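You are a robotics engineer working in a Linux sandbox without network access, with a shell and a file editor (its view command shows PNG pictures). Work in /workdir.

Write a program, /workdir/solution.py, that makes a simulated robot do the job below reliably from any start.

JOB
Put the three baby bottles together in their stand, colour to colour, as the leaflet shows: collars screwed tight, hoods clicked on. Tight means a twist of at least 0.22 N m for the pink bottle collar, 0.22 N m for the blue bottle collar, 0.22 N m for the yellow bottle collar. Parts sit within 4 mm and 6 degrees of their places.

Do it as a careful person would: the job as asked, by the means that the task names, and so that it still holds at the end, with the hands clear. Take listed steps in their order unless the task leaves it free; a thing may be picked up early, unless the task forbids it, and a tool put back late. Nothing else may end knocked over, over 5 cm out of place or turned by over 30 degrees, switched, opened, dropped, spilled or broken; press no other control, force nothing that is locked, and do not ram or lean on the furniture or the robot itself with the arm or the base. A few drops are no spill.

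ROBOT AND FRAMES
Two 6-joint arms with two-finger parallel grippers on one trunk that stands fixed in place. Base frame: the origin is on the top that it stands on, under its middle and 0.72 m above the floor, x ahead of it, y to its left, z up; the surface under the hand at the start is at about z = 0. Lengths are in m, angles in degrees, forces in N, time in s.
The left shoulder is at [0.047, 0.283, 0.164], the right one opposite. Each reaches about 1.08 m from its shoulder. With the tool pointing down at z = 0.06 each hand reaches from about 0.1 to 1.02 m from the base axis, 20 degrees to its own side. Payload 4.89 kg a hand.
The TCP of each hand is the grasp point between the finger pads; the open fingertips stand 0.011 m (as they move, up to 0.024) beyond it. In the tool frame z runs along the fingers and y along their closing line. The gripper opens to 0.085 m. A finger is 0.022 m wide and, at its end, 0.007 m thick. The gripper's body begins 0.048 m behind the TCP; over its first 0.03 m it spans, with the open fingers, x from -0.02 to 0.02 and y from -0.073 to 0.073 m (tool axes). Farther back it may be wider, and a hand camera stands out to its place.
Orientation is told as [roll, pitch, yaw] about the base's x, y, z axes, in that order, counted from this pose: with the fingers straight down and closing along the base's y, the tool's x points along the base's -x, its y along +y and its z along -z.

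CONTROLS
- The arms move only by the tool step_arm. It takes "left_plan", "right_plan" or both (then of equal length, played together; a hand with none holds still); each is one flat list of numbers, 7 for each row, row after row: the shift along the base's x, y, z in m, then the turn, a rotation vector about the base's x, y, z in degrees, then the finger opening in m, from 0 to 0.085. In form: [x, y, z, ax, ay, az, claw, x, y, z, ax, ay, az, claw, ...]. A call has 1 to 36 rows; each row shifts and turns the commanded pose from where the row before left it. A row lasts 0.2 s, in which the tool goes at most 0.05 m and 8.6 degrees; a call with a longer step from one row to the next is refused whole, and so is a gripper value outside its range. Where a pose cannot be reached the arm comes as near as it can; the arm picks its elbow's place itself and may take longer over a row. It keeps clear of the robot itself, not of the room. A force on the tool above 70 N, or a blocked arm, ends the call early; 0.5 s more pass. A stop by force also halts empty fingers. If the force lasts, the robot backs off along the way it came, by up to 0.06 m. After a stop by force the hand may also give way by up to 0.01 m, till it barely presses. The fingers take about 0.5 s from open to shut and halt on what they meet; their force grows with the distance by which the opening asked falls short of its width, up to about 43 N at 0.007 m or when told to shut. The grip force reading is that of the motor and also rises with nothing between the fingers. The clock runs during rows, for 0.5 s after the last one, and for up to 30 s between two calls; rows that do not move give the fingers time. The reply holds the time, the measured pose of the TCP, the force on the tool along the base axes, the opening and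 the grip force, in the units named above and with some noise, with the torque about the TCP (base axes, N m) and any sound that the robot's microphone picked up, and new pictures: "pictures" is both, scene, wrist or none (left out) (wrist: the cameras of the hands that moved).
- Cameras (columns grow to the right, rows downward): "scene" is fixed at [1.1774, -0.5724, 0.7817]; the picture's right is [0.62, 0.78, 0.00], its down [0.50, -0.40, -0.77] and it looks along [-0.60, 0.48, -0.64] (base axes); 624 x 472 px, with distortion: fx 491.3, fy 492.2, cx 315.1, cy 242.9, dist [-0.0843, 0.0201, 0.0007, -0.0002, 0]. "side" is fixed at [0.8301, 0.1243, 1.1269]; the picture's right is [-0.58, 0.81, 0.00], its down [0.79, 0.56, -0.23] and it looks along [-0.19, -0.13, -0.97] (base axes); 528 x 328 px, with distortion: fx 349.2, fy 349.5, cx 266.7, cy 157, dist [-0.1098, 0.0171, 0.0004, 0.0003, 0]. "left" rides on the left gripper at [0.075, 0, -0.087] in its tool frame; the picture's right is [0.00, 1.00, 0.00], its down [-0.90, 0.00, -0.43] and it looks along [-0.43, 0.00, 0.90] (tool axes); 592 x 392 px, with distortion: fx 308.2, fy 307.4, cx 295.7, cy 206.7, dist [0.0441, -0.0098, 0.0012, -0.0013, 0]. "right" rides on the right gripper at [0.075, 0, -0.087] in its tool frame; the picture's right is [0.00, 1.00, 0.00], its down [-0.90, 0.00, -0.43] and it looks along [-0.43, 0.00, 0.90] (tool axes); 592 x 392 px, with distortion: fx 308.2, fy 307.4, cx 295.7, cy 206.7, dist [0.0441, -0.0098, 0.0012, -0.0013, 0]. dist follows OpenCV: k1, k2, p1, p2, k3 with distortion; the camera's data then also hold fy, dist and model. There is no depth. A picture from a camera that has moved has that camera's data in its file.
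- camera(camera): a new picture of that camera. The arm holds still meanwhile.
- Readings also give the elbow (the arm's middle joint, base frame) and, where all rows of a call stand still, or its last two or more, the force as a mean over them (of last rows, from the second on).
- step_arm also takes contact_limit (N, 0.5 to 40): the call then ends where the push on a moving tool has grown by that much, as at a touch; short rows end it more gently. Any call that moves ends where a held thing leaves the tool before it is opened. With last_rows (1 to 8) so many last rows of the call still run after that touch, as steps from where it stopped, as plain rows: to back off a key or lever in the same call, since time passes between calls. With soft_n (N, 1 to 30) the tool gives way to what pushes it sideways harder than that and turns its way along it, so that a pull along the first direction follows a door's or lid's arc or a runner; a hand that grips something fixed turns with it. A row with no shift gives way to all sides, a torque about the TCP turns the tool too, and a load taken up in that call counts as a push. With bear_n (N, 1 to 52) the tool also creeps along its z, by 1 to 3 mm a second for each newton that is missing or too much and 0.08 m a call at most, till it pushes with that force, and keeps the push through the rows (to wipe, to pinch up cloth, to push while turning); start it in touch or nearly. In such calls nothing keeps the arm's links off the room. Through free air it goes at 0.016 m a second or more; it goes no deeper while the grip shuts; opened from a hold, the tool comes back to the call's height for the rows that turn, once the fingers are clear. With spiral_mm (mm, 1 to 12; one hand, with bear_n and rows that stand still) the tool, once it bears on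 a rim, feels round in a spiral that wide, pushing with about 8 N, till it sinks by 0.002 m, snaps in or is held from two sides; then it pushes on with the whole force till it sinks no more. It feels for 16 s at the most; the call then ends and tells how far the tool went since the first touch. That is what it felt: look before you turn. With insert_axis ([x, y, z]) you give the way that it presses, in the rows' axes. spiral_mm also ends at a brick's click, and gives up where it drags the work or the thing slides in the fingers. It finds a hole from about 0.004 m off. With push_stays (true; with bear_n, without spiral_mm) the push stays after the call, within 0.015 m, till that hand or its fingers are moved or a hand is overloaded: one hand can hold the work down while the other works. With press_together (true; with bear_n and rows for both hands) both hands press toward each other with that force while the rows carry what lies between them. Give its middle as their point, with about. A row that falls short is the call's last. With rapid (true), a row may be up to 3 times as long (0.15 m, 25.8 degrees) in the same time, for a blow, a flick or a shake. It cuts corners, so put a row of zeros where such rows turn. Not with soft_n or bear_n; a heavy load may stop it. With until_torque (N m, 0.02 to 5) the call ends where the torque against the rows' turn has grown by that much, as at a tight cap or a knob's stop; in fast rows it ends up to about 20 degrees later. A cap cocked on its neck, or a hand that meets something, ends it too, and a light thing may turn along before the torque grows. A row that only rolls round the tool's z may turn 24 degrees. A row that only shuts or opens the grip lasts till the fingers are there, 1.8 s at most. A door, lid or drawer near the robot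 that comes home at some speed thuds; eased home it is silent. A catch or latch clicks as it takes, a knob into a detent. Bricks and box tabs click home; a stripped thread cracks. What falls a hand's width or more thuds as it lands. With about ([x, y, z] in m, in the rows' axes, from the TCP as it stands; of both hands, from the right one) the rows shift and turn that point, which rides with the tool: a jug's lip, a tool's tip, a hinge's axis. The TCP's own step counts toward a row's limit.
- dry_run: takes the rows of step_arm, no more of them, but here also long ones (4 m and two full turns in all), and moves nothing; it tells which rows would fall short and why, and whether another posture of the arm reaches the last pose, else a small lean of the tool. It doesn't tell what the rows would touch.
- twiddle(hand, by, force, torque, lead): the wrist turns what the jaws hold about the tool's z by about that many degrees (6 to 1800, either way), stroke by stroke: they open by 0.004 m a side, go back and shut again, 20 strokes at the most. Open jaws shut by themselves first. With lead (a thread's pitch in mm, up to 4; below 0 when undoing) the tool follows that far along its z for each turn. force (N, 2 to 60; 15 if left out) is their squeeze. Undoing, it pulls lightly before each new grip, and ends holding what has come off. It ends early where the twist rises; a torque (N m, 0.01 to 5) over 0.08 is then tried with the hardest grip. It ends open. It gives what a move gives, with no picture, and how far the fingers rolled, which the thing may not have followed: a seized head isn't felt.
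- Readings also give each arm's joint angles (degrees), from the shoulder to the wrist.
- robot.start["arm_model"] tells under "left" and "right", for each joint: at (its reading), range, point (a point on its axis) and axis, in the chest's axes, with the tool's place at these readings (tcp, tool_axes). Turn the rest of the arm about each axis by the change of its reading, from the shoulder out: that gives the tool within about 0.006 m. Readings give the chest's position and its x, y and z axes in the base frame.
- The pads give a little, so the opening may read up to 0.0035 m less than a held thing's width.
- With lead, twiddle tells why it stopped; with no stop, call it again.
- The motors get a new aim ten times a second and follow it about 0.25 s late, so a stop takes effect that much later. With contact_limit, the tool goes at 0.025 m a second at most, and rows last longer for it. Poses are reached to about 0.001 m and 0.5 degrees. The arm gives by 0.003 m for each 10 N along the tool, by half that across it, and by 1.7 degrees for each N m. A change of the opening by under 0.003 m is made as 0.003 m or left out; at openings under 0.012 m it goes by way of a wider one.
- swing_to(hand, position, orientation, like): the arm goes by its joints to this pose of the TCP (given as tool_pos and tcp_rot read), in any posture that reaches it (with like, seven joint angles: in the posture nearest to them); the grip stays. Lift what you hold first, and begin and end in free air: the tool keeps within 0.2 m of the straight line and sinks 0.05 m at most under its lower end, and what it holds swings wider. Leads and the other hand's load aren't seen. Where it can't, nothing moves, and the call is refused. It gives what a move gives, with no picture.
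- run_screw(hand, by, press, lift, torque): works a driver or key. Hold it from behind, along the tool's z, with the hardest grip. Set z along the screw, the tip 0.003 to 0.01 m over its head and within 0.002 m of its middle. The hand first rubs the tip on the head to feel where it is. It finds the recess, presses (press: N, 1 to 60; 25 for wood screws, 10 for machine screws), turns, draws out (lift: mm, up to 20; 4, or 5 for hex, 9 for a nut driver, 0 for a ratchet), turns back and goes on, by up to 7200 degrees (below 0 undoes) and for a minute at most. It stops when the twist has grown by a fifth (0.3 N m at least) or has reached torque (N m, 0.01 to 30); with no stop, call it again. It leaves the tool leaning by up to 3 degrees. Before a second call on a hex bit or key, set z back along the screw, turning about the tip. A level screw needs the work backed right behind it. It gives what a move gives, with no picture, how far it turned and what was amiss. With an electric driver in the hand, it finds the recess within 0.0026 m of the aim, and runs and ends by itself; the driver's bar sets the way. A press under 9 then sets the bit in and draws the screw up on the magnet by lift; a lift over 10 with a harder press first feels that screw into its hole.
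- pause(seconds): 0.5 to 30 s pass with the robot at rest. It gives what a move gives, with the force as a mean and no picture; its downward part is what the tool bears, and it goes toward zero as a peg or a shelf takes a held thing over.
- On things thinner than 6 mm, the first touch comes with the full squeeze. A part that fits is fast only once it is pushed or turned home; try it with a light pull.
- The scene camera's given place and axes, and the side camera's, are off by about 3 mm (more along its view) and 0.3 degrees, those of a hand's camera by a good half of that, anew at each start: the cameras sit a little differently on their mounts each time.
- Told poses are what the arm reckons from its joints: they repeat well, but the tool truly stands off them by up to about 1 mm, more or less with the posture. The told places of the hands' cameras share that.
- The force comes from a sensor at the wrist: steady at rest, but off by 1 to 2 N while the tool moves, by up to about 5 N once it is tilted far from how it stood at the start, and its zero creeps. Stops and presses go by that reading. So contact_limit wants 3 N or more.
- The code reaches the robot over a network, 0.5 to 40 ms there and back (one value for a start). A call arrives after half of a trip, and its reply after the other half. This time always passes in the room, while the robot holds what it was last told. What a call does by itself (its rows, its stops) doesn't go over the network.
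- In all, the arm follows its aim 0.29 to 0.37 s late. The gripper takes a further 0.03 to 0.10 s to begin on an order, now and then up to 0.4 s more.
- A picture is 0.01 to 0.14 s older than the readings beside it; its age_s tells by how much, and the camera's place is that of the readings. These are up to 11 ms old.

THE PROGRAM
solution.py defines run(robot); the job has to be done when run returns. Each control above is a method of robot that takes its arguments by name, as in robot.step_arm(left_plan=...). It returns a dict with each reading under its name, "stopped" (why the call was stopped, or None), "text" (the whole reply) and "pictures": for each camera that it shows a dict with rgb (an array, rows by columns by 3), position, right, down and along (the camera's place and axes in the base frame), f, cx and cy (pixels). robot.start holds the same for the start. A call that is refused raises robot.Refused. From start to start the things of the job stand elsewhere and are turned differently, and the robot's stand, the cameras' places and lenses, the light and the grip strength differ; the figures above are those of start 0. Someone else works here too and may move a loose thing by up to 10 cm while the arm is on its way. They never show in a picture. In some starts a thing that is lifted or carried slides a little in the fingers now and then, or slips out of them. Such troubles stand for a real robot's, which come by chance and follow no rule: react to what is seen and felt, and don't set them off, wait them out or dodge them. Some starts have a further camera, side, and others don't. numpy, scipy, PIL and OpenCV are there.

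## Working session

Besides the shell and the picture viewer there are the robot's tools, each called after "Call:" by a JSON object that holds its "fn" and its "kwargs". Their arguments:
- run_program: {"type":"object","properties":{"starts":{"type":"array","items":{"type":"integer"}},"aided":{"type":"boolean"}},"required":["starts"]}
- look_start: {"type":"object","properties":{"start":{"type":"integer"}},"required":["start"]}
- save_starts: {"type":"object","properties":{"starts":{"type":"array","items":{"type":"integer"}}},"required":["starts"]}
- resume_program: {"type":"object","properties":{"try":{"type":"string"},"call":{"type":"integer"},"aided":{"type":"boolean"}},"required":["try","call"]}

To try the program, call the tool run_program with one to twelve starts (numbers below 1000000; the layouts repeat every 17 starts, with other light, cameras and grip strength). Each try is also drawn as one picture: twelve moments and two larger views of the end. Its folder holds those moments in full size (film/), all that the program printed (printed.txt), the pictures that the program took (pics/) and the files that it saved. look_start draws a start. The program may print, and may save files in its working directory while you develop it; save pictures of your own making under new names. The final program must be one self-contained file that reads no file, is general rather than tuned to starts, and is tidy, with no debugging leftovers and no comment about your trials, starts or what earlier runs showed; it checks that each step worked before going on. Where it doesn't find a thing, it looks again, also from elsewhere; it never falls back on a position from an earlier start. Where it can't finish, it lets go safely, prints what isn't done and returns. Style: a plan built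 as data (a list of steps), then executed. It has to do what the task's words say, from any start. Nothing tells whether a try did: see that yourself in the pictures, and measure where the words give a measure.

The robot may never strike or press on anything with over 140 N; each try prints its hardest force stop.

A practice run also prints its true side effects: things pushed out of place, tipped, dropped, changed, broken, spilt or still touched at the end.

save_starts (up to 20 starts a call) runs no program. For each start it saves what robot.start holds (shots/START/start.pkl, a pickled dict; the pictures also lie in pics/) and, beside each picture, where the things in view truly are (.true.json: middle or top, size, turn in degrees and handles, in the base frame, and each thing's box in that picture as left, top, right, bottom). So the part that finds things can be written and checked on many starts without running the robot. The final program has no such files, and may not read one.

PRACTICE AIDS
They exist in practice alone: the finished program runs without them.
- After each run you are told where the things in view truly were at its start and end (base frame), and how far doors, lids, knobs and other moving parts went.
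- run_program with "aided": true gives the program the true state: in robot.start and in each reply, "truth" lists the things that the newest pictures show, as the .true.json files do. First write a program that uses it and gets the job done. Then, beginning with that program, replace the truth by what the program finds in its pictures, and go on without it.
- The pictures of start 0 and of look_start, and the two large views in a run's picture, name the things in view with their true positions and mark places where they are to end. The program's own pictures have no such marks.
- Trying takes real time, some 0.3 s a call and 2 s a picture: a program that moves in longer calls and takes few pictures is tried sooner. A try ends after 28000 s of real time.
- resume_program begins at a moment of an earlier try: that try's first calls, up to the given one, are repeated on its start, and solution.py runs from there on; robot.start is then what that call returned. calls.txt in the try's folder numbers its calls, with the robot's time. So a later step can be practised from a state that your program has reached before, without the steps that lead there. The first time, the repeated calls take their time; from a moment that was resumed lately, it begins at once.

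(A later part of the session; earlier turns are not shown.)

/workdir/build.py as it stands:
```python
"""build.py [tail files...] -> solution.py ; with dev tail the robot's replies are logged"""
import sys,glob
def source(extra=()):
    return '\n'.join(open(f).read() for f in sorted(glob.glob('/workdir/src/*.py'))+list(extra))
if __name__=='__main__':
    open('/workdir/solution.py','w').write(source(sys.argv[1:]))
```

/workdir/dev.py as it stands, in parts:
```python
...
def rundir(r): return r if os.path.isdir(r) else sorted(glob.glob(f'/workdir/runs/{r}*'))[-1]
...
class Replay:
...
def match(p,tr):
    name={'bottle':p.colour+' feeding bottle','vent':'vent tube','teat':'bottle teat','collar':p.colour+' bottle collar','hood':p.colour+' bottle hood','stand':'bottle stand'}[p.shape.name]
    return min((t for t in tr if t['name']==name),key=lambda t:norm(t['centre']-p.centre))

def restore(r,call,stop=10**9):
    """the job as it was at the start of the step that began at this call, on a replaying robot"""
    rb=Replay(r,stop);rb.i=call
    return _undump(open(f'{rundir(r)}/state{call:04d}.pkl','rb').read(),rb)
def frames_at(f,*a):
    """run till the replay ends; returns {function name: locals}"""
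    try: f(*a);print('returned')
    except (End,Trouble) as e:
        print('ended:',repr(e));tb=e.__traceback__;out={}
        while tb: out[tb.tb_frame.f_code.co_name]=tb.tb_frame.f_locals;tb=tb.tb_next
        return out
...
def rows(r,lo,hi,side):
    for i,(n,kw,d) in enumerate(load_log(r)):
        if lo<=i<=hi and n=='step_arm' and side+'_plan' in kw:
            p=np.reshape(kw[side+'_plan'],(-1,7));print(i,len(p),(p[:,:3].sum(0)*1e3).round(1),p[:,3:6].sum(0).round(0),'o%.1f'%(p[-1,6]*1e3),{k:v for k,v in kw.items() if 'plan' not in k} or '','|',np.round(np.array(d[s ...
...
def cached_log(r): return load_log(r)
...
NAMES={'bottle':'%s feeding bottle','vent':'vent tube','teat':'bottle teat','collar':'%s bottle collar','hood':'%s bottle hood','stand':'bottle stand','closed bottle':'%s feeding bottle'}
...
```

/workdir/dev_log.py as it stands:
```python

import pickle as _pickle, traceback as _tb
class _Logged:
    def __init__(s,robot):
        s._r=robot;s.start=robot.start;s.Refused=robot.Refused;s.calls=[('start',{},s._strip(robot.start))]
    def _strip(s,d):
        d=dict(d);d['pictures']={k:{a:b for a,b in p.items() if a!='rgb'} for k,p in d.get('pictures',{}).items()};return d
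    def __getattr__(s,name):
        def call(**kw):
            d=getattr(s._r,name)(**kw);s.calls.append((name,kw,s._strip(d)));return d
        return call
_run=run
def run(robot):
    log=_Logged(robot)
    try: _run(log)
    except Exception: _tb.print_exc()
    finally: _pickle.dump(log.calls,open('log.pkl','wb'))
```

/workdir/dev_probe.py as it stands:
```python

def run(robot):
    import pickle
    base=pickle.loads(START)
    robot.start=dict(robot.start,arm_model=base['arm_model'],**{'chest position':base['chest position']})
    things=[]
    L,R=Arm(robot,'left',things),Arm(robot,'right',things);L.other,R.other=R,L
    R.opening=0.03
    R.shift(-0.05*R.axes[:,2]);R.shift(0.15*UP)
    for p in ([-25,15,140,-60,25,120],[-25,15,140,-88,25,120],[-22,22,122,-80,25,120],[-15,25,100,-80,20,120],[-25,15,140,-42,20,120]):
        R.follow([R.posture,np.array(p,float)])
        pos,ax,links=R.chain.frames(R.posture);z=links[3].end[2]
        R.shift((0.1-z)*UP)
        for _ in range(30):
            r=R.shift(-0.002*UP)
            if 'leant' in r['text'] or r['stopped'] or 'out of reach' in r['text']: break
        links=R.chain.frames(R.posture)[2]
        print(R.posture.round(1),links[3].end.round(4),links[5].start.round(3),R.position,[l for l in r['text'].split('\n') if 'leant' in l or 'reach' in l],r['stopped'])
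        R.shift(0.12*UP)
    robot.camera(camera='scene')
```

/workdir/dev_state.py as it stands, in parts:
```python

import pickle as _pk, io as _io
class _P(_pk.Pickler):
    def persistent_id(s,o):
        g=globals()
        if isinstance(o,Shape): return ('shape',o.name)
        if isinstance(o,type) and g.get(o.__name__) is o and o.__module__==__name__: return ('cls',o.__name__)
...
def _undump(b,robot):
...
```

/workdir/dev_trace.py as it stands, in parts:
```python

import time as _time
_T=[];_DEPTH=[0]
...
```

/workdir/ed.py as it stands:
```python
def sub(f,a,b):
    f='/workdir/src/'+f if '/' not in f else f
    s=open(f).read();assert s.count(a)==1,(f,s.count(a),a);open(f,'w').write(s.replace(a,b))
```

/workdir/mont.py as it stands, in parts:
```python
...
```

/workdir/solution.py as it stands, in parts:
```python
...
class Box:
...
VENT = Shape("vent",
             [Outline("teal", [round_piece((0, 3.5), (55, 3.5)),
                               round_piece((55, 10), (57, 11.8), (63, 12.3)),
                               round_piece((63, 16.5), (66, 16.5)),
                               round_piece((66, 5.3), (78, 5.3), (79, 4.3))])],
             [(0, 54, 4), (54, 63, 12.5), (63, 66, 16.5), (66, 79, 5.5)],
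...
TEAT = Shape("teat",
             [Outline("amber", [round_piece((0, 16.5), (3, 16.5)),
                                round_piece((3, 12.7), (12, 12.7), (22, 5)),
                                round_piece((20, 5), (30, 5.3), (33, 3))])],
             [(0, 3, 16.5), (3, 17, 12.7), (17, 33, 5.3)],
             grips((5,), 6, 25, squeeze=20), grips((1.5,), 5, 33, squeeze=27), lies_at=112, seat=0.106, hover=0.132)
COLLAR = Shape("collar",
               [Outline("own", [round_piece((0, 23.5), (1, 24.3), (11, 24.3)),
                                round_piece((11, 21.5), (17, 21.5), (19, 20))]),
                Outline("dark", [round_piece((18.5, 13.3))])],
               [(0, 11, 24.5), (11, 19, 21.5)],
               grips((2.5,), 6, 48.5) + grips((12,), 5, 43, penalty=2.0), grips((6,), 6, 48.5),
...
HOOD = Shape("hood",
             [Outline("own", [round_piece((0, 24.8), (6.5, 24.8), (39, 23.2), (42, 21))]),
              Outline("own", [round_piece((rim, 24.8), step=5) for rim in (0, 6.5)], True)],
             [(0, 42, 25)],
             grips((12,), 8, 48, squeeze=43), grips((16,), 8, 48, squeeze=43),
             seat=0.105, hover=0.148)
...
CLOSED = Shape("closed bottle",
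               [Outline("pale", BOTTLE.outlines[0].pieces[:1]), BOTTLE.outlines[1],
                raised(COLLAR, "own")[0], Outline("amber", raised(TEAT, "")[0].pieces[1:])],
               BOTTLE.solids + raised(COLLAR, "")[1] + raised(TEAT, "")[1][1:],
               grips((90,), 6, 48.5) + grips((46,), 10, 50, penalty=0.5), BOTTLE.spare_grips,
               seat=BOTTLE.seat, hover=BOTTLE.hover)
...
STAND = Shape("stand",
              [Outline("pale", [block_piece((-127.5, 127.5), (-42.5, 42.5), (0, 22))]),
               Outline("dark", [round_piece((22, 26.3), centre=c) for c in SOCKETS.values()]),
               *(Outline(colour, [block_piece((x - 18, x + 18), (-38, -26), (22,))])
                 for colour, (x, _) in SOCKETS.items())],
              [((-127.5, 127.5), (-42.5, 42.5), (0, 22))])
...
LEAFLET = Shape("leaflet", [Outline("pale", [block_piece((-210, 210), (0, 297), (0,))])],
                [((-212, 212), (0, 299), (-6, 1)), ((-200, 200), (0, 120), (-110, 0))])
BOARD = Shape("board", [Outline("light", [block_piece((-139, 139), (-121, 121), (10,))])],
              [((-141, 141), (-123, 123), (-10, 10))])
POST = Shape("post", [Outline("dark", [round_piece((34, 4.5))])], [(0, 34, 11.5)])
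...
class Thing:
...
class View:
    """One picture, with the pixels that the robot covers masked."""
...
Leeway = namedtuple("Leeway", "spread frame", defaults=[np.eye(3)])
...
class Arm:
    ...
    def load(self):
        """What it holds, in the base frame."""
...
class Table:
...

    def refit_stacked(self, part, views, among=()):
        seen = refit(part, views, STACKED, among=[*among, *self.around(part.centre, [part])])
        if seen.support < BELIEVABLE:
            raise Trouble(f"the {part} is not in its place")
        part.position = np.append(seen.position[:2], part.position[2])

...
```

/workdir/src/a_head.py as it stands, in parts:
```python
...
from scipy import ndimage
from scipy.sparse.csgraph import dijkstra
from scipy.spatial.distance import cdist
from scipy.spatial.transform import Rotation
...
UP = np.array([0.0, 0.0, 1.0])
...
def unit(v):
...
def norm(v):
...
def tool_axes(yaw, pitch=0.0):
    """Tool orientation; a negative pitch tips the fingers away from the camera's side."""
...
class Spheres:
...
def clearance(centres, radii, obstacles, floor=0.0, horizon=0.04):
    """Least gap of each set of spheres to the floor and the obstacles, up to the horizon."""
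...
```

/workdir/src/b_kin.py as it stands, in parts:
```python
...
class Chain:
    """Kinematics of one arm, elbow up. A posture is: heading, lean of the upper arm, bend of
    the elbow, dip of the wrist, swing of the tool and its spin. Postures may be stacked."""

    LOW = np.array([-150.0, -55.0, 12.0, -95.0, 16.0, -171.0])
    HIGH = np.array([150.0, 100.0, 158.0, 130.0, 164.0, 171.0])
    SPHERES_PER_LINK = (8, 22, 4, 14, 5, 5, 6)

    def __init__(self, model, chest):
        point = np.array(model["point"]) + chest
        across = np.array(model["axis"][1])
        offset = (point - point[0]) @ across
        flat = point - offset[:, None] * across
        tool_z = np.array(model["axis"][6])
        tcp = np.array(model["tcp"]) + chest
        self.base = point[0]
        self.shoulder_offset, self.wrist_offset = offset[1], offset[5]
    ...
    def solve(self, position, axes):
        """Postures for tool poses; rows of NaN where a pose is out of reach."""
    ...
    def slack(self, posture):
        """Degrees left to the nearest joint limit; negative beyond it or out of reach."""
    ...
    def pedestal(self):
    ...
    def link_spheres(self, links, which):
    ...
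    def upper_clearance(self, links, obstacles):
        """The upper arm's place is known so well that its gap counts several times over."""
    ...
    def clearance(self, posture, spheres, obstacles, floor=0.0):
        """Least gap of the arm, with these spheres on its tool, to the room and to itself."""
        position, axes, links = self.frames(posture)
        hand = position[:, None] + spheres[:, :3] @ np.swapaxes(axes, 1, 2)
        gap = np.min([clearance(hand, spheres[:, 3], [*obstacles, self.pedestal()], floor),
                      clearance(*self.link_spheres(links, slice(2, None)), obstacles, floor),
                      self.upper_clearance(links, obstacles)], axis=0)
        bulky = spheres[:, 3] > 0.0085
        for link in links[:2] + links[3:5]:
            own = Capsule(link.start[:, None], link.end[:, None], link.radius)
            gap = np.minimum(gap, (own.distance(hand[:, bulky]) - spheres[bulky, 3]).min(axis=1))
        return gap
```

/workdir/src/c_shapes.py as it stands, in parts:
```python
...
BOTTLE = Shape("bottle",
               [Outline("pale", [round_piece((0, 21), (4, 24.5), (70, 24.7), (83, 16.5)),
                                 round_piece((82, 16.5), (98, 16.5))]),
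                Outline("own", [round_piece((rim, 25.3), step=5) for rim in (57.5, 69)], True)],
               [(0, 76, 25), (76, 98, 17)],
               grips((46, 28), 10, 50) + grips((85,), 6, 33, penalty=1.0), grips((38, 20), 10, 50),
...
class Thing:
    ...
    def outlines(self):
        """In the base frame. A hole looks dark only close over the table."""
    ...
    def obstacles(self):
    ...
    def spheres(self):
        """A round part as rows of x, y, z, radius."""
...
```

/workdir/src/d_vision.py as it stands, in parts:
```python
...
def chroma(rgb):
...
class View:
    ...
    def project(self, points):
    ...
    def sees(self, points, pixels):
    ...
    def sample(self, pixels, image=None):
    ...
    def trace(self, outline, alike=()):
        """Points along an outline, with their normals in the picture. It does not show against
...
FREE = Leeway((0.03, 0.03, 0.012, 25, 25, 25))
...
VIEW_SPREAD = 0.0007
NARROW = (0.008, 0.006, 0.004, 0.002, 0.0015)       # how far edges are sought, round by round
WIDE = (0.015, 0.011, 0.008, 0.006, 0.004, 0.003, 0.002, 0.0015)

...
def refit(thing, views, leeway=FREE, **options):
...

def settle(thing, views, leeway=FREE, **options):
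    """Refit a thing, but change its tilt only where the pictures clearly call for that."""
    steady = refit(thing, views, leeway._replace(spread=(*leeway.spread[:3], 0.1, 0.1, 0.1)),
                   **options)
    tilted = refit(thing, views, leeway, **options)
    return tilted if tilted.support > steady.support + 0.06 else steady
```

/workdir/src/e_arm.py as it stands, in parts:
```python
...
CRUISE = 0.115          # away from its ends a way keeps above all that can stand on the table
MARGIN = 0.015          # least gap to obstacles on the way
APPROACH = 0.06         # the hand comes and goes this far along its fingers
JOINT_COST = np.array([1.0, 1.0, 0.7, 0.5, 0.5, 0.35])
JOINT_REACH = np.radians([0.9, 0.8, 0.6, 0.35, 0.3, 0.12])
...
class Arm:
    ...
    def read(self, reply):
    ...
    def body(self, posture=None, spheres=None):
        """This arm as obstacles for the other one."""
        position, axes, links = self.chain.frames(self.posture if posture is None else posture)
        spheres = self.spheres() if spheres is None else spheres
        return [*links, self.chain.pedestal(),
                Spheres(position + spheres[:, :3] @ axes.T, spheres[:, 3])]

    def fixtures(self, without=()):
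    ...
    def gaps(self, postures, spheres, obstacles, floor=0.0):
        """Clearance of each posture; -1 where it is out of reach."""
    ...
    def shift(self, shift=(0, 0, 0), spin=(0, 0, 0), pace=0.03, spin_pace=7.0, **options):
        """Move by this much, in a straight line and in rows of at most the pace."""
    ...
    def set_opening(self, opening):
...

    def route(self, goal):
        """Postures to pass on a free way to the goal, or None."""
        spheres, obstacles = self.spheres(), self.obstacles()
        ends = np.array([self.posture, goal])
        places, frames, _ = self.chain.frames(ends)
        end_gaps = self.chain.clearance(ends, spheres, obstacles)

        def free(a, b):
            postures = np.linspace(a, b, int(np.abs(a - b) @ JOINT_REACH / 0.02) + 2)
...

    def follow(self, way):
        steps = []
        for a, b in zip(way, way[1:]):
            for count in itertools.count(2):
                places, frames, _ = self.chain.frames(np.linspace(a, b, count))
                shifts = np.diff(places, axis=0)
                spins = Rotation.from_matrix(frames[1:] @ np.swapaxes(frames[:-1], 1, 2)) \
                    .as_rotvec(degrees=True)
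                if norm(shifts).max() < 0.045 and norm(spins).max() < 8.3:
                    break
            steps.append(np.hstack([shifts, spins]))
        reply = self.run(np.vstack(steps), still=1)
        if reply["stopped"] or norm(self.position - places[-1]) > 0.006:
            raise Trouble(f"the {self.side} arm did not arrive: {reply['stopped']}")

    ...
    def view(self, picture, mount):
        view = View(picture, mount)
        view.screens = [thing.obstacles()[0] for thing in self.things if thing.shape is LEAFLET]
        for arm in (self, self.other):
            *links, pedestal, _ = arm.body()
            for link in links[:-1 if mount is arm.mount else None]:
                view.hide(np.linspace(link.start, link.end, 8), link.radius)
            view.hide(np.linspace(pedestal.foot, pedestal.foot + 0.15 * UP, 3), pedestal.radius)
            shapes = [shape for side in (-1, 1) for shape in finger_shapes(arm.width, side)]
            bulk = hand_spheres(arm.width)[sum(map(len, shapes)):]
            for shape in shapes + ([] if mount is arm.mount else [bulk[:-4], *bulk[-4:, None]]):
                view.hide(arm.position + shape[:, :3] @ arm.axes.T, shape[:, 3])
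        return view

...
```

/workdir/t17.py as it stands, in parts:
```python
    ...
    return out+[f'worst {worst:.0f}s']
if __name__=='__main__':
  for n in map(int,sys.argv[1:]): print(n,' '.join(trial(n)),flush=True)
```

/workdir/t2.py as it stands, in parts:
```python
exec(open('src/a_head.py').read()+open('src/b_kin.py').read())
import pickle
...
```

Call:
{"fn": "resume_program", "kwargs": {"try": "022_start0", "call": 370}}

```text
start 0: the program ran to its end; ended at 763 s after 3 calls; force stops 0; side effects: feeds collar1 is still touched; picture: runs/025_start0/film.png
truly, at the start (base frame, m): bottle stand middle [0.473, 0.02, 0.011], turned 161.0 degrees; pink feeding bottle middle [0.473, -0.199, 0.059], turned -100.0 degrees; vent tube middle [0.661, -0.378, 0.04], turned 15.0 degrees; bottle teat middle [0.594, -0.436, 0.023], turned 162.0 degrees; blue feeding bottle middle [0.437, -0.5, 0.024], turned -177.0 degrees; vent tube middle [0.57, -0.228, 0.021], turned 71.0 degrees; bottle teat middle [0.565, -0.306, 0.027], turned 126.0 degrees; yellow feeding bottle middle [0.413, -0.305, 0.059], turned 90.0 degrees; vent tube middle [0.496, -0.272, 0.021], turned 77.0 degrees; bottle teat middle [0.64, -0.231, 0.027], turned 108.0 degrees; pink bottle collar middle [0.529, 0.252, 0.02], turned 41.0 degrees; pink bottle hood middle [0.36, 0.375, 0.027], turned 87.0 degrees; blue bottle collar middle [0.529, 0.336, 0.02], turned -175.0 degrees; blue bottle hood middle [0.449, 0.282, 0.031], turned 180.0 degrees; yellow bottle collar middle [0.662, 0.277, 0.016], turned 39.0 degrees; yellow bottle hood middle [0.513, 0.409, 0.026], turned 167.0 degrees
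truly, at the end (base frame, m): bottle stand middle [0.474, 0.015, 0.011], turned 161.0 degrees; pink feeding bottle middle [0.552, -0.016, 0.054], turned 105.0 degrees; vent tube middle [0.552, -0.015, 0.078], turned -133.0 degrees; bottle teat middle [0.391, 0.037, 0.123], turned -51.0 degrees; blue feeding bottle middle [0.473, 0.01, 0.069], turned 121.0 degrees; vent tube middle [0.472, 0.014, 0.093], turned -9.0 degrees; bottle teat middle [0.473, 0.019, 0.136], turned -7.0 degrees; yellow feeding bottle middle [0.391, 0.037, 0.054], turned 131.0 degrees; vent tube middle [0.391, 0.037, 0.079], turned -26.0 degrees; bottle teat middle [0.552, -0.015, 0.122], turned -50.0 degrees; pink bottle collar middle [0.552, -0.016, 0.102], turned -61.0 degrees; pink bottle hood middle [0.36, 0.375, 0.027], turned 87.0 degrees; blue bottle collar middle [0.472, 0.016, 0.116], turned 176.0 degrees; blue bottle hood middle [0.449, 0.282, 0.031], turned 180.0 degrees; yellow bottle collar middle [0.662, 0.277, 0.016], turned 39.0 degrees; yellow bottle hood middle [0.513, 0.409, 0.026], turned 167.0 degrees
Traceback (most recent call last):
  File "solution.py", line 2077, in run
    try: _run(log)
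         ~~~~^^^^^
  File "solution.py", line 2052, in run
    R.follow([R.posture,np.array(p,float)])
    ~~~~~~~~^^^^^^^^^^^^^^^^^^^^^^^^^^^^^^^
  File "solution.py", line 1024, in follow
    raise Trouble(f"the {self.side} arm did not arrive: {reply['stopped']}")
<run_path>.Trouble: the right arm did not arrive: None
```

```bash
cd /workdir && python3 - <<'E'
s=open('dev_probe.py').read()
s=s.replace("    R.opening=0.03\n","    L.set_opening(0.066);L.shift(0.12*UP);L.shift([0,0.3,0.1])\n    R.opening=0.03\n")
s=s.replace("R.shift(0.15*UP)\n","R.shift(0.2*UP)\n    R.follow([R.posture,np.array([-25,5,130,-45,25,120.])])\n")
open('dev_probe.py','w').write(s)
E
python3 build.py dev_probe_state.py dev_probe.py dev_log.py && python3 -c "import solution"
```

```text
(no output)
```

Call:
{"fn": "resume_program", "kwargs": {"try": "022_start0", "call": 370}}

```text
start 0: the program ran to its end; ended at 859 s after 100 calls; force stops 0; side effects: none; picture: runs/026_start0/film.png
truly, at the start (base frame, m): bottle stand middle [0.473, 0.02, 0.011], turned 161.0 degrees; pink feeding bottle middle [0.473, -0.199, 0.059], turned -100.0 degrees; vent tube middle [0.661, -0.378, 0.04], turned 15.0 degrees; bottle teat middle [0.594, -0.436, 0.023], turned 162.0 degrees; blue feeding bottle middle [0.437, -0.5, 0.024], turned -177.0 degrees; vent tube middle [0.57, -0.228, 0.021], turned 71.0 degrees; bottle teat middle [0.565, -0.306, 0.027], turned 126.0 degrees; yellow feeding bottle middle [0.413, -0.305, 0.059], turned 90.0 degrees; vent tube middle [0.496, -0.272, 0.021], turned 77.0 degrees; bottle teat middle [0.64, -0.231, 0.027], turned 108.0 degrees; pink bottle collar middle [0.529, 0.252, 0.02], turned 41.0 degrees; pink bottle hood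 middle [0.36, 0.375, 0.027], turned 87.0 degrees; blue bottle collar middle [0.529, 0.336, 0.02], turned -175.0 degrees; blue bottle hood middle [0.449, 0.282, 0.031], turned 180.0 degrees; yellow bottle collar middle [0.662, 0.277, 0.016], turned 39.0 degrees; yellow bottle hood middle [0.513, 0.409, 0.026], turned 167.0 degrees
truly, at the end (base frame, m): bottle stand middle [0.473, 0.021, 0.011], turned 161.0 degrees; pink feeding bottle middle [0.551, -0.011, 0.054], turned 104.0 degrees; vent tube middle [0.551, -0.01, 0.078], turned -134.0 degrees; bottle teat middle [0.391, 0.043, 0.123], turned -51.0 degrees; blue feeding bottle middle [0.47, 0.015, 0.054], turned 120.0 degrees; vent tube middle [0.47, 0.015, 0.078], turned -10.0 degrees; bottle teat middle [0.471, 0.015, 0.122], turned -8.0 degrees; yellow feeding bottle middle [0.39, 0.043, 0.054], turned 131.0 degrees; vent tube middle [0.391, 0.043, 0.079], turned -26.0 degrees; bottle teat middle [0.551, -0.01, 0.122], turned -51.0 degrees; pink bottle collar middle [0.551, -0.011, 0.102], turned -61.0 degrees; pink bottle hood middle [0.36, 0.375, 0.027], turned 87.0 degrees; blue bottle collar middle [0.47, 0.015, 0.102], turned 175.0 degrees; blue bottle hood middle [0.449, 0.282, 0.031], turned 180.0 degrees; yellow bottle collar middle [0.662, 0.277, 0.016], turned 39.0 degrees; yellow bottle hood middle [0.513, 0.409, 0.026], turned 167.0 degrees
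[-25.1  45.2 138.6 -60.3  24.7 120.3] [ 0.3094 -0.537   0.0726] [ 0.357 -0.411  0.055] [ 0.5841 -0.2748  0.1094] ['the right forearm leant on something, up to 14 N'] None
[-24.9  45.9 138.3 -88.2  25.2 119.9] [ 0.3108 -0.5366  0.0687] [ 0.367 -0.415  0.049] [ 0.5559 -0.2612  0.1655] ['the right forearm leant on something, up to 29 N'] None
[-22.1  47.1 121.5 -79.6  24.9 119.7] [ 0.4203 -0.5662  0.0688] [ 0.467 -0.441  0.049] [ 0.6627 -0.2828  0.1489] ['the right forearm leant on something, up to 11 N'] None
[-15.   52.3 102.7 -80.9  20.1 120.6] [ 0.545  -0.5503  0.069 ] [ 0.577 -0.42   0.049] [ 0.7332 -0.2266  0.1547] ['the right forearm leant on something, up to 17 N'] None
[-25.1  45.9 138.6 -42.5  20.  120.6] [ 0.3087 -0.5364  0.0691] [ 0.352 -0.409  0.056] [ 0.5793 -0.2638  0.0758] ['the right forearm leant on something, up to 17 N'] None
```

```bash
cd /workdir && cat > t30.py <<'E'
from dev import *
r='022_start0'
job=restore(r,59,72);f=frames_at(job.put,BOTTLE,'blue')
h=f['hover'];arm=h['arm'];print(arm.posture,h['costs'],f['travel']['goals'])
g=np.array(f['travel']['goals']).reshape(-1,6)
print(arm.chain.slack(g),arm.gaps(g,arm.spheres(),arm.obstacles()),arm.gaps(arm.posture[None],arm.spheres(),arm.obstacles()))
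print(f['deliver'].keys())
r='022_start11'
rows(r,255,272,'left');rows(r,255,272,'right')
E
python3 t30.py | cut -c1-240;  sed -n 30,50p runs/022_start0/trace.txt | cut -c1-200;sed -n 212,226p runs/022_start11/trace.txt | cut -c1-200
```

```text
ended: Trouble('the right arm finds no free way')
[-59.3443 -13.8804 150.422   -9.158   60.8971  29.6607] [   inf    inf    inf 2.1826    inf    inf    inf    inf    inf    inf    inf    inf    inf    inf    inf    inf    inf    inf    inf    inf    inf    inf
    inf    inf    inf    inf    inf    inf    inf    inf    inf    inf    inf    inf    inf    inf] (array([ 55.9836,  49.7128,  65.32  ,  76.5096, 153.3796, 167.8951]),)
[3.1049] [0.0124] [0.0111]
['self', 'arm', 'colour', 'shape']
255 18 [-130.8 -134.1  -93.1] [-90.  57. -83.] o85.0  | [ 292.1 -162.5  140.8] F [ 1.7 -0.5  2.4] T [ 0.07 -0.09 -0.01] w85.2 0.0  
257 8 [-110.8   -0.3   56.1] [ -2. -50.  -3.] o85.0  | [ 202.7 -162.2  173. ] F [ 0.9  0.  -0.4] T [0.03 0.14 0.01] w85.2 0.1  
258 2 [0. 0. 0.] [0. 0. 0.] o85.0  | [ 203.  -162.3  173. ] F [ 0.9  0.1 -0.3] T [0.01 0.12 0.01] w85.2 0.1  
260 14 [135.7 338.1 325.1] [ -5.  -6. -18.] o85.0  | [338.8 175.5 498.4] F [-0.2 -0.3 -0.4] T [ 0.04 -0.03 -0.01] w85.2 0.1  
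261 7 [ -38.1  -58.2 -235.1] [ -2.  -5. -10.] o85.0  | [300.4 117.4 263.7] F [0.2 0.2 0.8] T [-0.02  0.04 -0.01] w85.2 0.0  
263 17 [   7.6 -104.   -29.4] [ 38. -27. 113.] o85.0  | [308.3  13.3 234.1] F [ 0.8 -0.4  2. ] T [-0.12  0.1   0.08] w85.2 0.1  
265 31 [-136.9   99.8  -30.9] [ 31. -63. -69.] o85.0  | [171.4 113.2 203.7] F [-1.4  0.8 -0.8] T [-0.07 -0.21 -0.12] w85.2 0.1  
267 2 [0. 0. 0.] [0. 0. 0.] o85.0  | [171.4 113.3 203.3] F [-1.4  0.8 -0.8] T [-0.07 -0.22 -0.13] w85.2 0.0  
269 36 [ 115.1 -217.6  -26.3] [-28.   9. -16.] o85.0  | [ 286.6 -104.   176.7] F [-0.9  0.6 -0.3] T [-0.07 -0.13 -0.03] w85.2 0.0  
270 2 [-19.2 -14.9  -6.9] [ 3. -2. -7.] o85.0  | [ 267.7 -119.3  169.9] F [-0.4  1.6 -0.5] T [-0.2  -0.08 -0.1 ] w85.2 0.1  
272 13 [40.8 23.8  0.2] [ -4.   7. -90.] o85.0  | [308.  -95.  170.6] F [-0.8  0.1 -1. ] T [-0.05 -0.11  0.03] w85.2 0.0  
259 2 [0. 0. 0.] [0. 0. 0.] o29.0  | [ 332.6 -473.7  455.1] F [ 0.1 -0.6 -0.3] T [0.1  0.01 0.  ] w29.3 0.1  
268 2 [0. 0. 0.] [0. 0. 0.] o29.0  | [ 332.7 -473.7  455.1] F [ 0.3 -0.4 -0.3] T [0.07 0.05 0.  ] w29.3 0.0  
[70] !! put the right arm finds no free way
[70] > let_go
[72] > set_down right
[77] > check_stack blue bottle
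      fit follow_stand 3 stand [472.9, 19.9, -0.0] t0.1 s0.90 d[0.1, -0.2, -0.0]
      fit check_stack 3 blue bottle [462.2, 20.1, 12.2] t0.0 s0.16 d[-8.7, 5.8, 7.2]
      fit check_stack 3 blue bottle [457.0, 32.8, 14.3] t11.3 s0.15 d[-8.6, 10.5, 8.4]
    = ([], [])
[83] > put bottle yellow
[83] > inspect yellow bottle right
    = yellow bottle [410.9, -304.1, 11.2] t1.6 s0.60
[88] > grasp yellow bottle
      fit approach 1 yellow bottle [413.2, -306.2, 12.4] t1.6 s0.77 d[0.6, -0.2, 1.2]
      fit approach 3 yellow bottle [412.7, -304.9, 11.5] t0.0 s0.64 d[0.6, -0.1, 0.3]
      fit approach 3 yellow bottle [412.4, -306.1, 11.4] t0.9 s0.65 d[0.5, -0.5, 0.2]
    = ('right', 0.0492, 'slant', 0, 'h46 cost0.1', 'yellow bottle [412.7, -304.9, 11.5] t0.0 s0.64')
[95] > align right yellow
      fit refit_load 2 yellow bottle [392.2, 41.6, 51.0] t0.2 s0.55 d[1.2, 0.1, -0.2]
      fit refit_load 2 yellow bottle [391.6, 41.2, 51.2] t0.7 s0.55 d[1.0, 0.1, -0.1]
      fit follow_stand 2 stand [472.6, 20.1, 0.0] t0.2 s0.82 d[-0.2, 0.2, 0.0]
[99] > lower right yellow bottle
      fit follow_stand 3 stand [376.6, 61.9, 0.1] t0.3 s0.59 d[0.0, -0.2, 0.1]
      fit check_stack 3 vent [307.9, 113.5, 38.2] t0.0 s0.01 d[-0.1, 0.6, -0.8]
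      fit check_stack 3 vent [321.0, 134.8, 44.0] t21.4 s0.01 d[5.1, 9.8, 2.2]
      fit check_stack 3 yellow bottle [308.0, 113.2, 6.0] t0.0 s0.49 d[0.0, 0.3, 1.0]
      fit check_stack 3 yellow bottle [309.6, 116.7, 6.3] t3.0 s0.50 d[0.5, 1.5, 1.3]
    = (['yellow bottle'], [])
[266] > put teat pink
[266] > inspect teat left
[266] !! inspect the left arm finds no free way
[266] !! put the left arm finds no free way
[266] > let_go
[268] !! let_go the left arm finds no free way
[268] > put teat pink
[268] > inspect teat left
    = teat [299.0, -128.1, 9.5] t1.1 s0.68
```

```bash
cd /workdir && cp -r src src_022
cat > e1.py <<'E'
from ed import sub
sub('b_kin.py','''        gap = np.min([clearance(hand, spheres[:, 3], [*obstacles, self.pedestal()], floor),
                      clearance(*self.link_spheres(links, slice(2, None)), obstacles, floor),
                      self.upper_clearance(links, obstacles)], axis=0)
''','''        raised = np.maximum(floor, 0.012)       # the links also keep off the boards
        gap = np.min([clearance(hand, spheres[:, 3], [*obstacles, self.pedestal()], floor),
                      clearance(*self.link_spheres(links, slice(2, None)), obstacles, raised),
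                      clearance(links[3].end[:, None], self.KNUCKLE, obstacles, 0.012),
                      self.upper_clearance(links, obstacles)], axis=0)
''')
sub('b_kin.py','''    SPHERES_PER_LINK = (8, 22, 4, 14, 5, 5, 6)
''','''    SPHERES_PER_LINK = (8, 22, 4, 14, 5, 5, 6)
    KNUCKLE = 0.072     # radius of the forearm's thick end
''')
sub('e_arm.py','''        spheres = self.spheres() if spheres is None else spheres
        return [*links, self.chain.pedestal(),
                Spheres(position + spheres[:, :3] @ axes.T, spheres[:, 3])]
''','''        spheres = self.spheres() if spheres is None else spheres
        return [*(replace(link, radius=link.radius + BERTH) for link in links[:3]), *links[3:],
                self.chain.pedestal(), Spheres(position + spheres[:, :3] @ axes.T, spheres[:, 3])]
''')
sub('e_arm.py','''APPROACH = 0.06 ''','''BERTH = 0.03            # the robot keeps this far from its other upper arm by itself
APPROACH = 0.06 ''')
sub('e_arm.py','''            *links, pedestal, _ = arm.body()
''','''            links, pedestal = arm.chain.frames(arm.posture)[2], arm.chain.pedestal()
''')
s=open('src/e_arm.py').read()
a=s.index('    def route(self, goal):');b=s.index('    def follow(self, way):')
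s=s[:a]+'''    def waypoints(self, ends):
        """Postures to try between two ends: first above them, then near them and anywhere."""
        places, frames, _ = self.chain.frames(ends)
        above = [self.chain.solve(place + lift * UP - back * frame[:, 2]
                                  - inward * unit(place - self.chain.base), frame)
                 for back, inward in ((0, 0), (0.08, 0), (0, 0.1)) for lift in (0.16, 0.08, 0.26)
                 for place, frame in zip(places, frames)]
        spots = self.random.uniform([0.1, -0.55, 0.28], [0.7, 0.55, 0.6], (200, 3))
        wrists = self.random.uniform([-180, -35], [180, 35], (200, 2))
        anywhere = self.chain.solve(spots, np.array([tool_axes(*wrist) for wrist in wrists]))
        mixed = np.where(self.random.random((200, 6)) < 0.6, np.tile(ends, (100, 1)), anywhere)
        near = np.tile(ends, (100, 1)) + self.random.normal(0, 12 / JOINT_COST, (200, 6))
        postures = np.vstack([above, self.random.permutation(np.vstack([anywhere, mixed, near]))])
        return postures[self.chain.slack(postures) > 0]

    def route(self, goal):
        """Postures to pass on a free way to the goal, or None."""
        spheres, obstacles = self.spheres(), self.obstacles()
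        ends = np.array([self.posture, goal])
        places, end_gaps = self.chain.frames(ends)[0], self.chain.clearance(ends, spheres, obstacles)

        def reach(a, b):
            """The last free posture on the way from a to b."""
            postures = np.linspace(a, b, int(np.abs(a - b) @ JOINT_REACH / 0.02) + 2)
            away = norm(self.chain.frames(postures)[0][:, None, :2] - places[:, :2]).min(axis=1)
            floor = np.clip(1.5 * (away[:, None] - 0.04), 0, CRUISE)
            gone = np.abs(postures[:, None] - ends) @ JOINT_REACH
            needed = np.minimum(MARGIN, (end_gaps - 0.002 + 0.02 * gone).min(axis=1))
            free = self.chain.clearance(postures, spheres, obstacles, floor) >= needed
            return b if free.all() else postures[max(free.argmin() - 2, 0)]

        def shortened(way):
            stops, way = [way[0]], [stop for a, b in zip(way, way[1:])
                                    for stop in np.linspace(a, b, 4)[1:]]
            while way:
                last = next((k for k in range(len(way) - 1, 0, -1)
                             if (reach(stops[-1], way[k]) == way[k]).all()), 0)
                stops, way = stops + [way[last]], way[last + 1:]
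            return stops

        if (reach(*ends) == goal).all():
            return ends
        trees = [[[end]] for end in ends]       # free ways from either end, grown till they meet
        for count, target in enumerate(self.waypoints(ends).repeat(2, axis=0)):
            for tree in trees[::(-1) ** count]:
                branch = min(tree, key=lambda way: norm((way[-1] - target) * JOINT_COST))
                wanted, target = target, reach(branch[-1], target)
                tree.append([*branch, target])
            if (target == wanted).all():
                return shortened(shortened(trees[1][-1] + trees[0][-1][-2::-1])[::-1])
        return None

'''+s[b:]
open('src/e_arm.py','w').write(s)
sub('a_head.py','from scipy.sparse.csgraph import dijkstra\n','')
E
python3 e1.py && cat > t34.py <<'E'
# compare route planners on the logged steps (old source generates the problems)
import dev,build,pickle,time,sys,glob,numpy as np
from dev import *
old={}
src=''.join(open(f).read() for f in sorted(glob.glob('src_022/*.py')))+open('dev_state.py').read()
old['__name__']='dev';exec(compile(src,'old','exec'),old)
stats=[]
def length(w): return sum(np.abs(a-b)@JOINT_REACH for a,b in zip(w,w[1:]))
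oroute=old['Arm'].route
def route(self,goal):
    t=time.process_time();w=oroute(self,goal);t1=time.process_time()-t
    if w is None or len(w)>2:
        job=dev._undump(old['_dump'](cur[0]),None);arm=job.arms[self.side=='right']
        t=time.process_time();w2=arm.route(goal);t2=time.process_time()-t
        stats.append((cur[0].robot.i,w is not None and round(length(w),2),w2 is not None and round(length(w2),2),round(t1,2),round(t2,2)));
        if w is None or w2 is None or length(w2)>1.5*length(w): print(stats[-1],flush=True)
    return w
old['Arm'].route=route
r=sys.argv[1];cur=[None]
tr=open(rundir(r)+'/trace.txt').read().split('\n')
import re
for f in sorted(glob.glob(rundir(r)+'/state*.pkl'))[::1]:
    c=int(f[-8:-4]);m=[re.match(r'\[%d\] > (put|screw|tighten|press) (.*) (\w+)$'%c,l) for l in tr];m=[x for x in m if x][0]
    rb=Replay(r);rb.i=c
    job=old['_undump'](open(f,'rb').read(),rb);cur[0]=job
    shape=next(v for v in old.values() if isinstance(v,old['Shape']) and v.name==m[2])
    try: getattr(job,m[1])(shape,m[3])
    except (End,old['Trouble']) as e: pass
a=np.array([s for s in stats if s[1] and s[2]],float);print(len(stats),a.mean(0),a.max(0))
E
nproc; (python3 t34.py 022_start0 > o0.txt 2>&1 &  python3 t34.py 022_start11 > o11.txt 2>&1 & python3 t34.py 022_start5 > o5.txt 2>&1; wait); tail -n 30 o0.txt o11.txt o5.txt
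```

```text
2
==> o0.txt <==
(70, False, np.float64(5.98), 0.81, 2.72)
pink collar: 0.68 N m
yellow collar: 0.37 N m
blue collar: 0.44 N m
29 [254.6786   1.6257   1.5525   0.2711   0.19  ] [544.     3.61   3.61   1.43   0.79]

==> o11.txt <==
(95, False, False, 3.93, 31.3)
(266, False, np.float64(1.49), 1.75, 1.47)
(266, False, np.float64(1.37), 2.05, 1.12)
(266, False, np.float64(1.61), 2.07, 2.52)
(266, False, np.float64(1.4), 2.51, 1.42)
pink collar: 0.36 N m
23 [204.8889   1.7083   1.6383   0.4661   1.1483] [375.     3.92   2.57   1.8    6.31]

==> o5.txt <==
blue collar: 0.49 N m
pink collar: 0.71 N m
19 [162.3684   1.4984   1.4879   0.2595   0.24  ] [371.     4.03   3.94   1.24   1.99]
```

```bash
cd /workdir && cat > cases.py <<'E'
# cases.py SRC RUN...: replays runs with their own source and stores every settle/refit problem with the truth
import dev,pickle,sys,glob,re,zlib,numpy as np
from dev import *
def old_code(r):
    src=open(rundir(r)+'/solution.py').read();src=src[:src.index('import time as _time')]
    old={'__name__':'dev'};exec(compile(src,'old','exec'),old);return old
def steps_of(r,old):
    tr=open(rundir(r)+'/trace.txt').read().split('\n')
    for f in sorted(glob.glob(rundir(r)+'/state*.pkl')):
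        c=int(f[-8:-4]);m=[x for x in (re.match(r'\[%d\] > (put|screw|tighten|press) (.*) (\w+)$'%c,l) for l in tr) if x][0]
        rb=Replay(r);rb.i=c;job=old['_undump'](open(f,'rb').read(),rb)
        yield job,m[1],next(v for v in old.values() if isinstance(v,old['Shape']) and v.name==m[2]),m[3]
SH={s.name:s for s in (LEAFLET,STAND,BOARD,POST,BOTTLE,VENT,TEAT,COLLAR,HOOD,CLOSED)}
def pk(t): return (t.shape.name,t.colour,t.position.copy(),t.axes.copy(),t.support)
def unpk(t): return Thing(SH[t[0]],*t[1:])
def record(r):
    old=old_code(r);cases=[];views={};cur=[None]
    oinit=old['View'].__init__
    def init(s,p,m): oinit(s,p,m);s.pic={k:v for k,v in p.items() if k!='rgb'}
    old['View'].__init__=init
    def wrap(name):
        f=old[name]
        def g(thing,vs,leeway=old['FREE'],**o):
            res=f(thing,vs,leeway,**o);who=sys._getframe(1).f_code.co_name
            if who in ('approach','deliver','screw','refit_load','refit_stacked','check_stack'):
                for v in vs: views.setdefault(v.pic['file'],(v.pic,v.mount.copy(),zlib.compress(v.hidden_from.astype(np.float16).tobytes()),[(b.centre,b.axes,b.half) for b in v.screens]))
                cases.append(dict(run=r,f=name,who=who,call=cur[0].robot.i,thing=pk(thing),views=[v.pic['file'] for v in vs],leeway=tuple(leeway),reaches=o.get('reaches'),among=[pk(t) for t in o.get('among',())],res=pk(res),
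                   truth=cached_log(r)[cur[0].robot.i][2].get('truth')))
            return res
        old[name]=g
    wrap('settle');wrap('refit')
    for job,action,shape,colour in steps_of(r,old):
        cur[0]=job
        try: getattr(job,action)(shape,colour)
        except (End,old['Trouble']) as e: pass
    pickle.dump((cases,views),open(f'v/cases_{r}.pkl','wb'));print(r,len(cases),len(views))
def load_cases(r):
    cases,views=pickle.load(open(f'v/cases_{r}.pkl','rb'))
    @functools.lru_cache(12)
    def view(f):
        p,m,h,sc=views[f];v=View(dict(p,rgb=cv2.imread(f)[...,::-1].copy()),m)
        v.hidden_from=np.frombuffer(zlib.decompress(h),np.float16).astype(np.float32).reshape(v.hidden_from.shape);v.screens=[Box(*b) for b in sc];return v
    for c in cases:
        yield dict(c,thing=unpk(c['thing']),res=unpk(c['res']),among=[unpk(t) for t in c['among']],leeway=Leeway(*c['leeway']),views=[view(f) for f in c['views']])
def error(c,t):
    n=NAMES[t.shape.name];n=n%t.colour if '%' in n else n
    ce=t.place(np.array([0,0,.049])) if t.shape is CLOSED else t.centre
    tr=min([x for x in c['truth'] if x['name']==n],key=lambda x:norm(x['centre']-ce),default=None)
    return (np.nan,np.nan,np.nan) if tr is None else (norm((ce-tr['centre'])[:2])*1e3,(ce-tr['centre'])[2]*1e3,t.tilt-tr.get('tilt',0))
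if __name__=='__main__':
    for r in sys.argv[1:]: record(r)
E
(python3 cases.py 022_start0 021_start2 > o0.txt 2>&1 &  python3 cases.py 022_start11 022_start5 > o5.txt 2>&1; wait); tail -n 5 o0.txt o5.txt
```

```text
==> o0.txt <==
    ~~~~^^^^^^^^^^
  File "/workdir/cases.py", line 22, in wrap
    f=old[name]
      ~~~^^^^^^
KeyError: 'settle'

==> o5.txt <==
pink collar: 0.36 N m
022_start11 37 53
blue collar: 0.49 N m
pink collar: 0.71 N m
022_start5 76 106
```

```bash
cd /workdir && cat o0.txt | head -5; cat > e2.py <<'E'
from ed import sub
s=open('src/d_vision.py').read()
a=s.index('def settle(')
s=s[:a]+'''def settle(thing, views, leeway=FREE, reaches=NARROW, among=()):
    """Refit a thing, but move it far or change its tilt only where the pictures call for that."""
    steady = leeway._replace(spread=(*leeway.spread[:3], 0.1, 0.1, 0.1))
    fits = [(refit(thing, views, freedom, reaches=search, among=among), doubt)
            for freedom, search, doubt in ((steady, CLOSE, 0.0), (steady, reaches, 0.03),
                                           (leeway, CLOSE, 0.06), (leeway, reaches, 0.08))]
    return max(fits, key=lambda pair: pair[0].support - pair[1])[0]
'''
open('src/d_vision.py','w').write(s)
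sub('d_vision.py','''NARROW = (0.008, 0.006, 0.004, 0.002, 0.0015)       # how far edges are sought, round by round
''','''CLOSE = (0.004, 0.003, 0.002, 0.0015)       # how far edges are sought, round by round
NARROW = (0.008, 0.006, 0.004, 0.002, 0.0015)
''')
sub('e_arm.py','(200, 3)','(100, 3)');sub('e_arm.py','(200, 2)','(100, 2)')
s=open('src/e_arm.py').read().replace('(200, 6)','(100, 6)').replace('np.tile(ends, (100, 1))','np.tile(ends, (50, 1))');open('src/e_arm.py','w').write(s)
E
python3 e2.py; cat > t35.py <<'E'
from cases import *
rows_=[]
for r in sys.argv[1:]:
    for c in load_cases(r):
        o=dict(among=c['among']);o.update({'reaches':c['reaches']} if c['reaches'] else {})
        new=(settle if c['f']=='settle' else refit)(c['thing'],c['views'],c['leeway'],**o)
        e0,e1=error(c,c['res']),error(c,new)
        if c['who']=='check_stack' and new.support<0.25 and c['res'].support<.25: continue
        rows_.append((c['who']+' '+c['f'],np.abs(e0),np.abs(e1),c['res'].support,new.support))
        if max(e0[0],e1[0])>2.6 or max(abs(e0[1]),abs(e1[1]))>2.5 or max(abs(e0[2]),abs(e1[2]))>4 or new.support<0.4: print(r,c['call'],c['who'],len(c['views']),c['thing'],'old',np.round(e0,1),round(c['res'].support,2),'new',np.round(e1,1),round(new.support,2))
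for k in sorted({x[0] for x in rows_}):
    a=[x for x in rows_ if x[0]==k];print(k,len(a),'old',np.nanmean([x[1] for x in a],0).round(2),'new',np.nanmean([x[2] for x in a],0).round(2),np.mean([x[3:] for x in a],0).round(2))
E
python3 t35.py 022_start0 022_start5 022_start11
```

```text
pink collar: 0.68 N m
yellow collar: 0.37 N m
blue collar: 0.44 N m
022_start0 91 128
Traceback (most recent call last):
022_start0 333 refit_stacked 2 teat old [ 0.2 -0.5  0. ] 0.39 new [ 0.2 -0.5  0. ] 0.39
022_start0 485 approach 1 pink hood old [ 1.1 -2.8  4.1] 0.78 new [ 1.1 -2.8  4.1] 0.78
022_start0 540 approach 1 yellow hood old [ 1.5 -1.5  4.8] 0.64 new [ 1.5 -1.5  4.8] 0.64
022_start5 45 approach 1 pink bottle old [1.1 2.6 2.2] 0.58 new [1.1 2.6 2.2] 0.58
022_start5 66 approach 1 blue bottle old [0.7 2.6 1.5] 0.76 new [0.7 2.6 1.5] 0.76
022_start5 129 approach 1 vent old [ 2.3 -4.   1.2] 0.74 new [ 2.3 -4.   1.2] 0.74
022_start5 150 approach 1 vent old [0.4 4.9 2.2] 0.82 new [0.4 4.9 2.2] 0.82
022_start5 192 approach 1 teat old [  5.6 -16.    2.9] 0.46 new [  5.6 -16.    2.9] 0.46
022_start5 200 refit_load 2 teat old [ 0.2 -0.5 -0.8] 0.38 new [ 0.2 -0.5 -0.8] 0.37
022_start5 213 approach 1 teat old [ 1.3 -2.7 -8.1] 0.65 new [ 1.3 -2.7 -8.1] 0.65
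022_start5 221 refit_load 2 teat old [0.7 0.6 0.2] 0.39 new [0.7 0.6 0.2] 0.39
022_start5 235 approach 1 pink collar old [70.9  7.5  7.8] 0.02 new [70.9  7.5  7.8] 0.02
022_start5 251 approach 1 blue collar old [ 3.5 -5.2  5.6] 0.83 new [ 3.5 -5.2  5.6] 0.83
022_start5 339 refit_load 2 yellow collar old [ 0.6 -4.6 11.4] 0.46 new [ 0.4 -0.6  0.1] 0.52
022_start5 342 refit_load 2 yellow collar old [  1.2  -4.  -10.9] 0.52 new [  1.2  -4.1 -10.9] 0.52
022_start5 342 refit_stacked 2 teat old [ 0.3 -0.6  0.1] 0.37 new [ 0.3 -0.6  0.1] 0.37
022_start5 413 refit_stacked 1 pink closed bottle old [ 1.  -0.   0.2] 0.32 new [ 1.  -0.   0.2] 0.32
022_start5 429 approach 1 yellow collar old [ 2.2 -1.9  6.1] 0.78 new [ 2.2 -1.9  6.1] 0.78
022_start5 429 approach 1 yellow collar old [ 3.3 -2.8  0. ] 0.77 new [ 3.1 -2.6  0. ] 0.77
022_start5 437 refit_stacked 2 teat old [  0.4 -67.4   0.1] 0.03 new [  0.4 -67.4   0.1] 0.03
022_start11 46 approach 1 pink bottle old [0.4 2.7 1.7] 0.62 new [0.4 2.7 1.7] 0.62
022_start11 68 approach 1 blue bottle old [0.7 2.8 1.8] 0.73 new [0.7 2.8 1.8] 0.73
approach refit 38 old [2.98 2.28 2.09] new [2.98 2.29 2.09] [0.72 0.72]
approach settle 37 old [0.81 0.91 0.28] new [0.81 0.91 0.28] [0.76 0.76]
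deliver settle 35 old [0.61 0.58 0.05] new [0.6  0.56 0.04] [0.73 0.73]
refit_load settle 38 old [0.65 0.83 1.13] new [0.64 0.73 0.83] [0.67 0.67]
refit_stacked refit 50 old [0.6  1.53 0.06] new [0.6  1.53 0.06] [0.61 0.61]
screw settle 6 old [0.58 0.8  0.  ] new [0.57 0.81 0.  ] [0.82 0.82]
```

```bash
cd /workdir && cat > t36.py <<'E'
from cases import *
c=[c for c in load_cases('022_start5') if c['call']==339 and c['who']=='refit_load'][0]
t=settle(c['thing'],c['views'],c['leeway'],reaches=WIDE,among=c['among'])
for v in c['views']:
    pts,n=v.trace(t.outlines()[0]);px=v.project(pts);s=v.sees(pts,px)
    a,b=v.sample((px-3*n)[s][None])[0],v.sample((px+3*n)[s][None])[0]
    for i in range(0,len(a),6): print(px[s][i].round(),a[i].round(),chroma(a[i]).round(2),b[i].round(),chroma(b[i]).round(2))
    print()
E
python3 t36.py
```

```text
[347. 285.] [256. 232. 196.] [0.1  0.16] [150. 120.  84.] [0.21 0.33]
[241. 289.] [211. 175.  87.] [0.18 0.65] [206. 164. 122.] [0.22 0.28]
[240. 235.] [149. 119.  58.] [0.22 0.66] [193. 153. 113.] [0.23 0.28]
[248. 222.] [182. 145.  72.] [0.21 0.65] [188. 148. 111.] [0.23 0.27]
[260. 212.] [178. 139.  45.] [0.23 1.02] [193. 171. 150.] [0.11 0.12]
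[273. 206.] [189. 147.  29.] [0.24 1.43] [150.  90.  40.] [0.48 0.71]
[288. 204.] [183. 142.  20.] [0.24 1.68] [126.  72.   7.] [0.51 1.66]
[303. 204.] [185. 142.  20.] [0.25 1.69] [147.  87.   4.] [0.49 2.1 ]
[317. 208.] [161. 122.  18.] [0.26 1.61] [200. 131.  76.] [0.4 0.5]
[330. 215.] [184. 144.  29.] [0.23 1.4 ] [174. 139. 105.] [0.21 0.27]
[341. 226.] [197. 157.  41.] [0.22 1.21] [190. 153. 115.] [0.21 0.27]
[347. 239.] [92. 72. 27.] [0.22 0.83] [167. 132. 102.] [0.22 0.24]
[344. 292.] [257. 234. 200.] [0.09 0.15] [210. 169. 126.] [0.21 0.28]
[334. 304.] [260. 236. 197.] [0.1  0.18] [242. 206. 161.] [0.16 0.23]
[322. 313.] [261. 234. 189.] [0.11 0.2 ] [226. 190. 151.] [0.16 0.22]
[308. 318.] [260. 230. 176.] [0.12 0.26] [226. 186. 145.] [0.19 0.24]
[293. 320.] [257. 223. 159.] [0.14 0.33] [223. 183. 144.] [0.19 0.23]
[278. 318.] [254. 216. 140.] [0.16 0.41] [213. 174. 134.] [0.19 0.24]
[264. 313.] [249. 209. 121.] [0.17 0.52] [219. 178. 133.] [0.2  0.27]
[252. 305.] [244. 203. 106.] [0.18 0.62] [208. 167. 122.] [0.21 0.29]
[242. 293.] [215. 177.  90.] [0.18 0.64] [217. 173. 130.] [0.22 0.27]

[325. 193.] [188. 178. 159.] [0.05 0.11] [217. 194. 182.] [0.11 0.06]
[258. 190.] [275. 255. 228.] [0.07 0.11] [262. 252. 238.] [0.04 0.05]
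[261. 175.] [225. 175.  34.] [0.24 1.47] [259. 240. 228.] [0.07 0.05]
[314. 170.] [161. 127.  32.] [0.23 1.22] [154. 120.  88.] [0.23 0.29]
[325. 179.] [181. 144.  46.] [0.22 1.04] [219. 194. 177.] [0.12 0.09]
[321. 201.] [207. 177. 117.] [0.15 0.39] [193. 177. 156.] [0.08 0.13]
[310. 209.] [231. 194. 100.] [0.17 0.63] [188. 175. 155.] [0.07 0.11]
[321. 197.] [156. 124.  43.] [0.21 0.96] [220. 199. 186.] [0.1  0.07]
```

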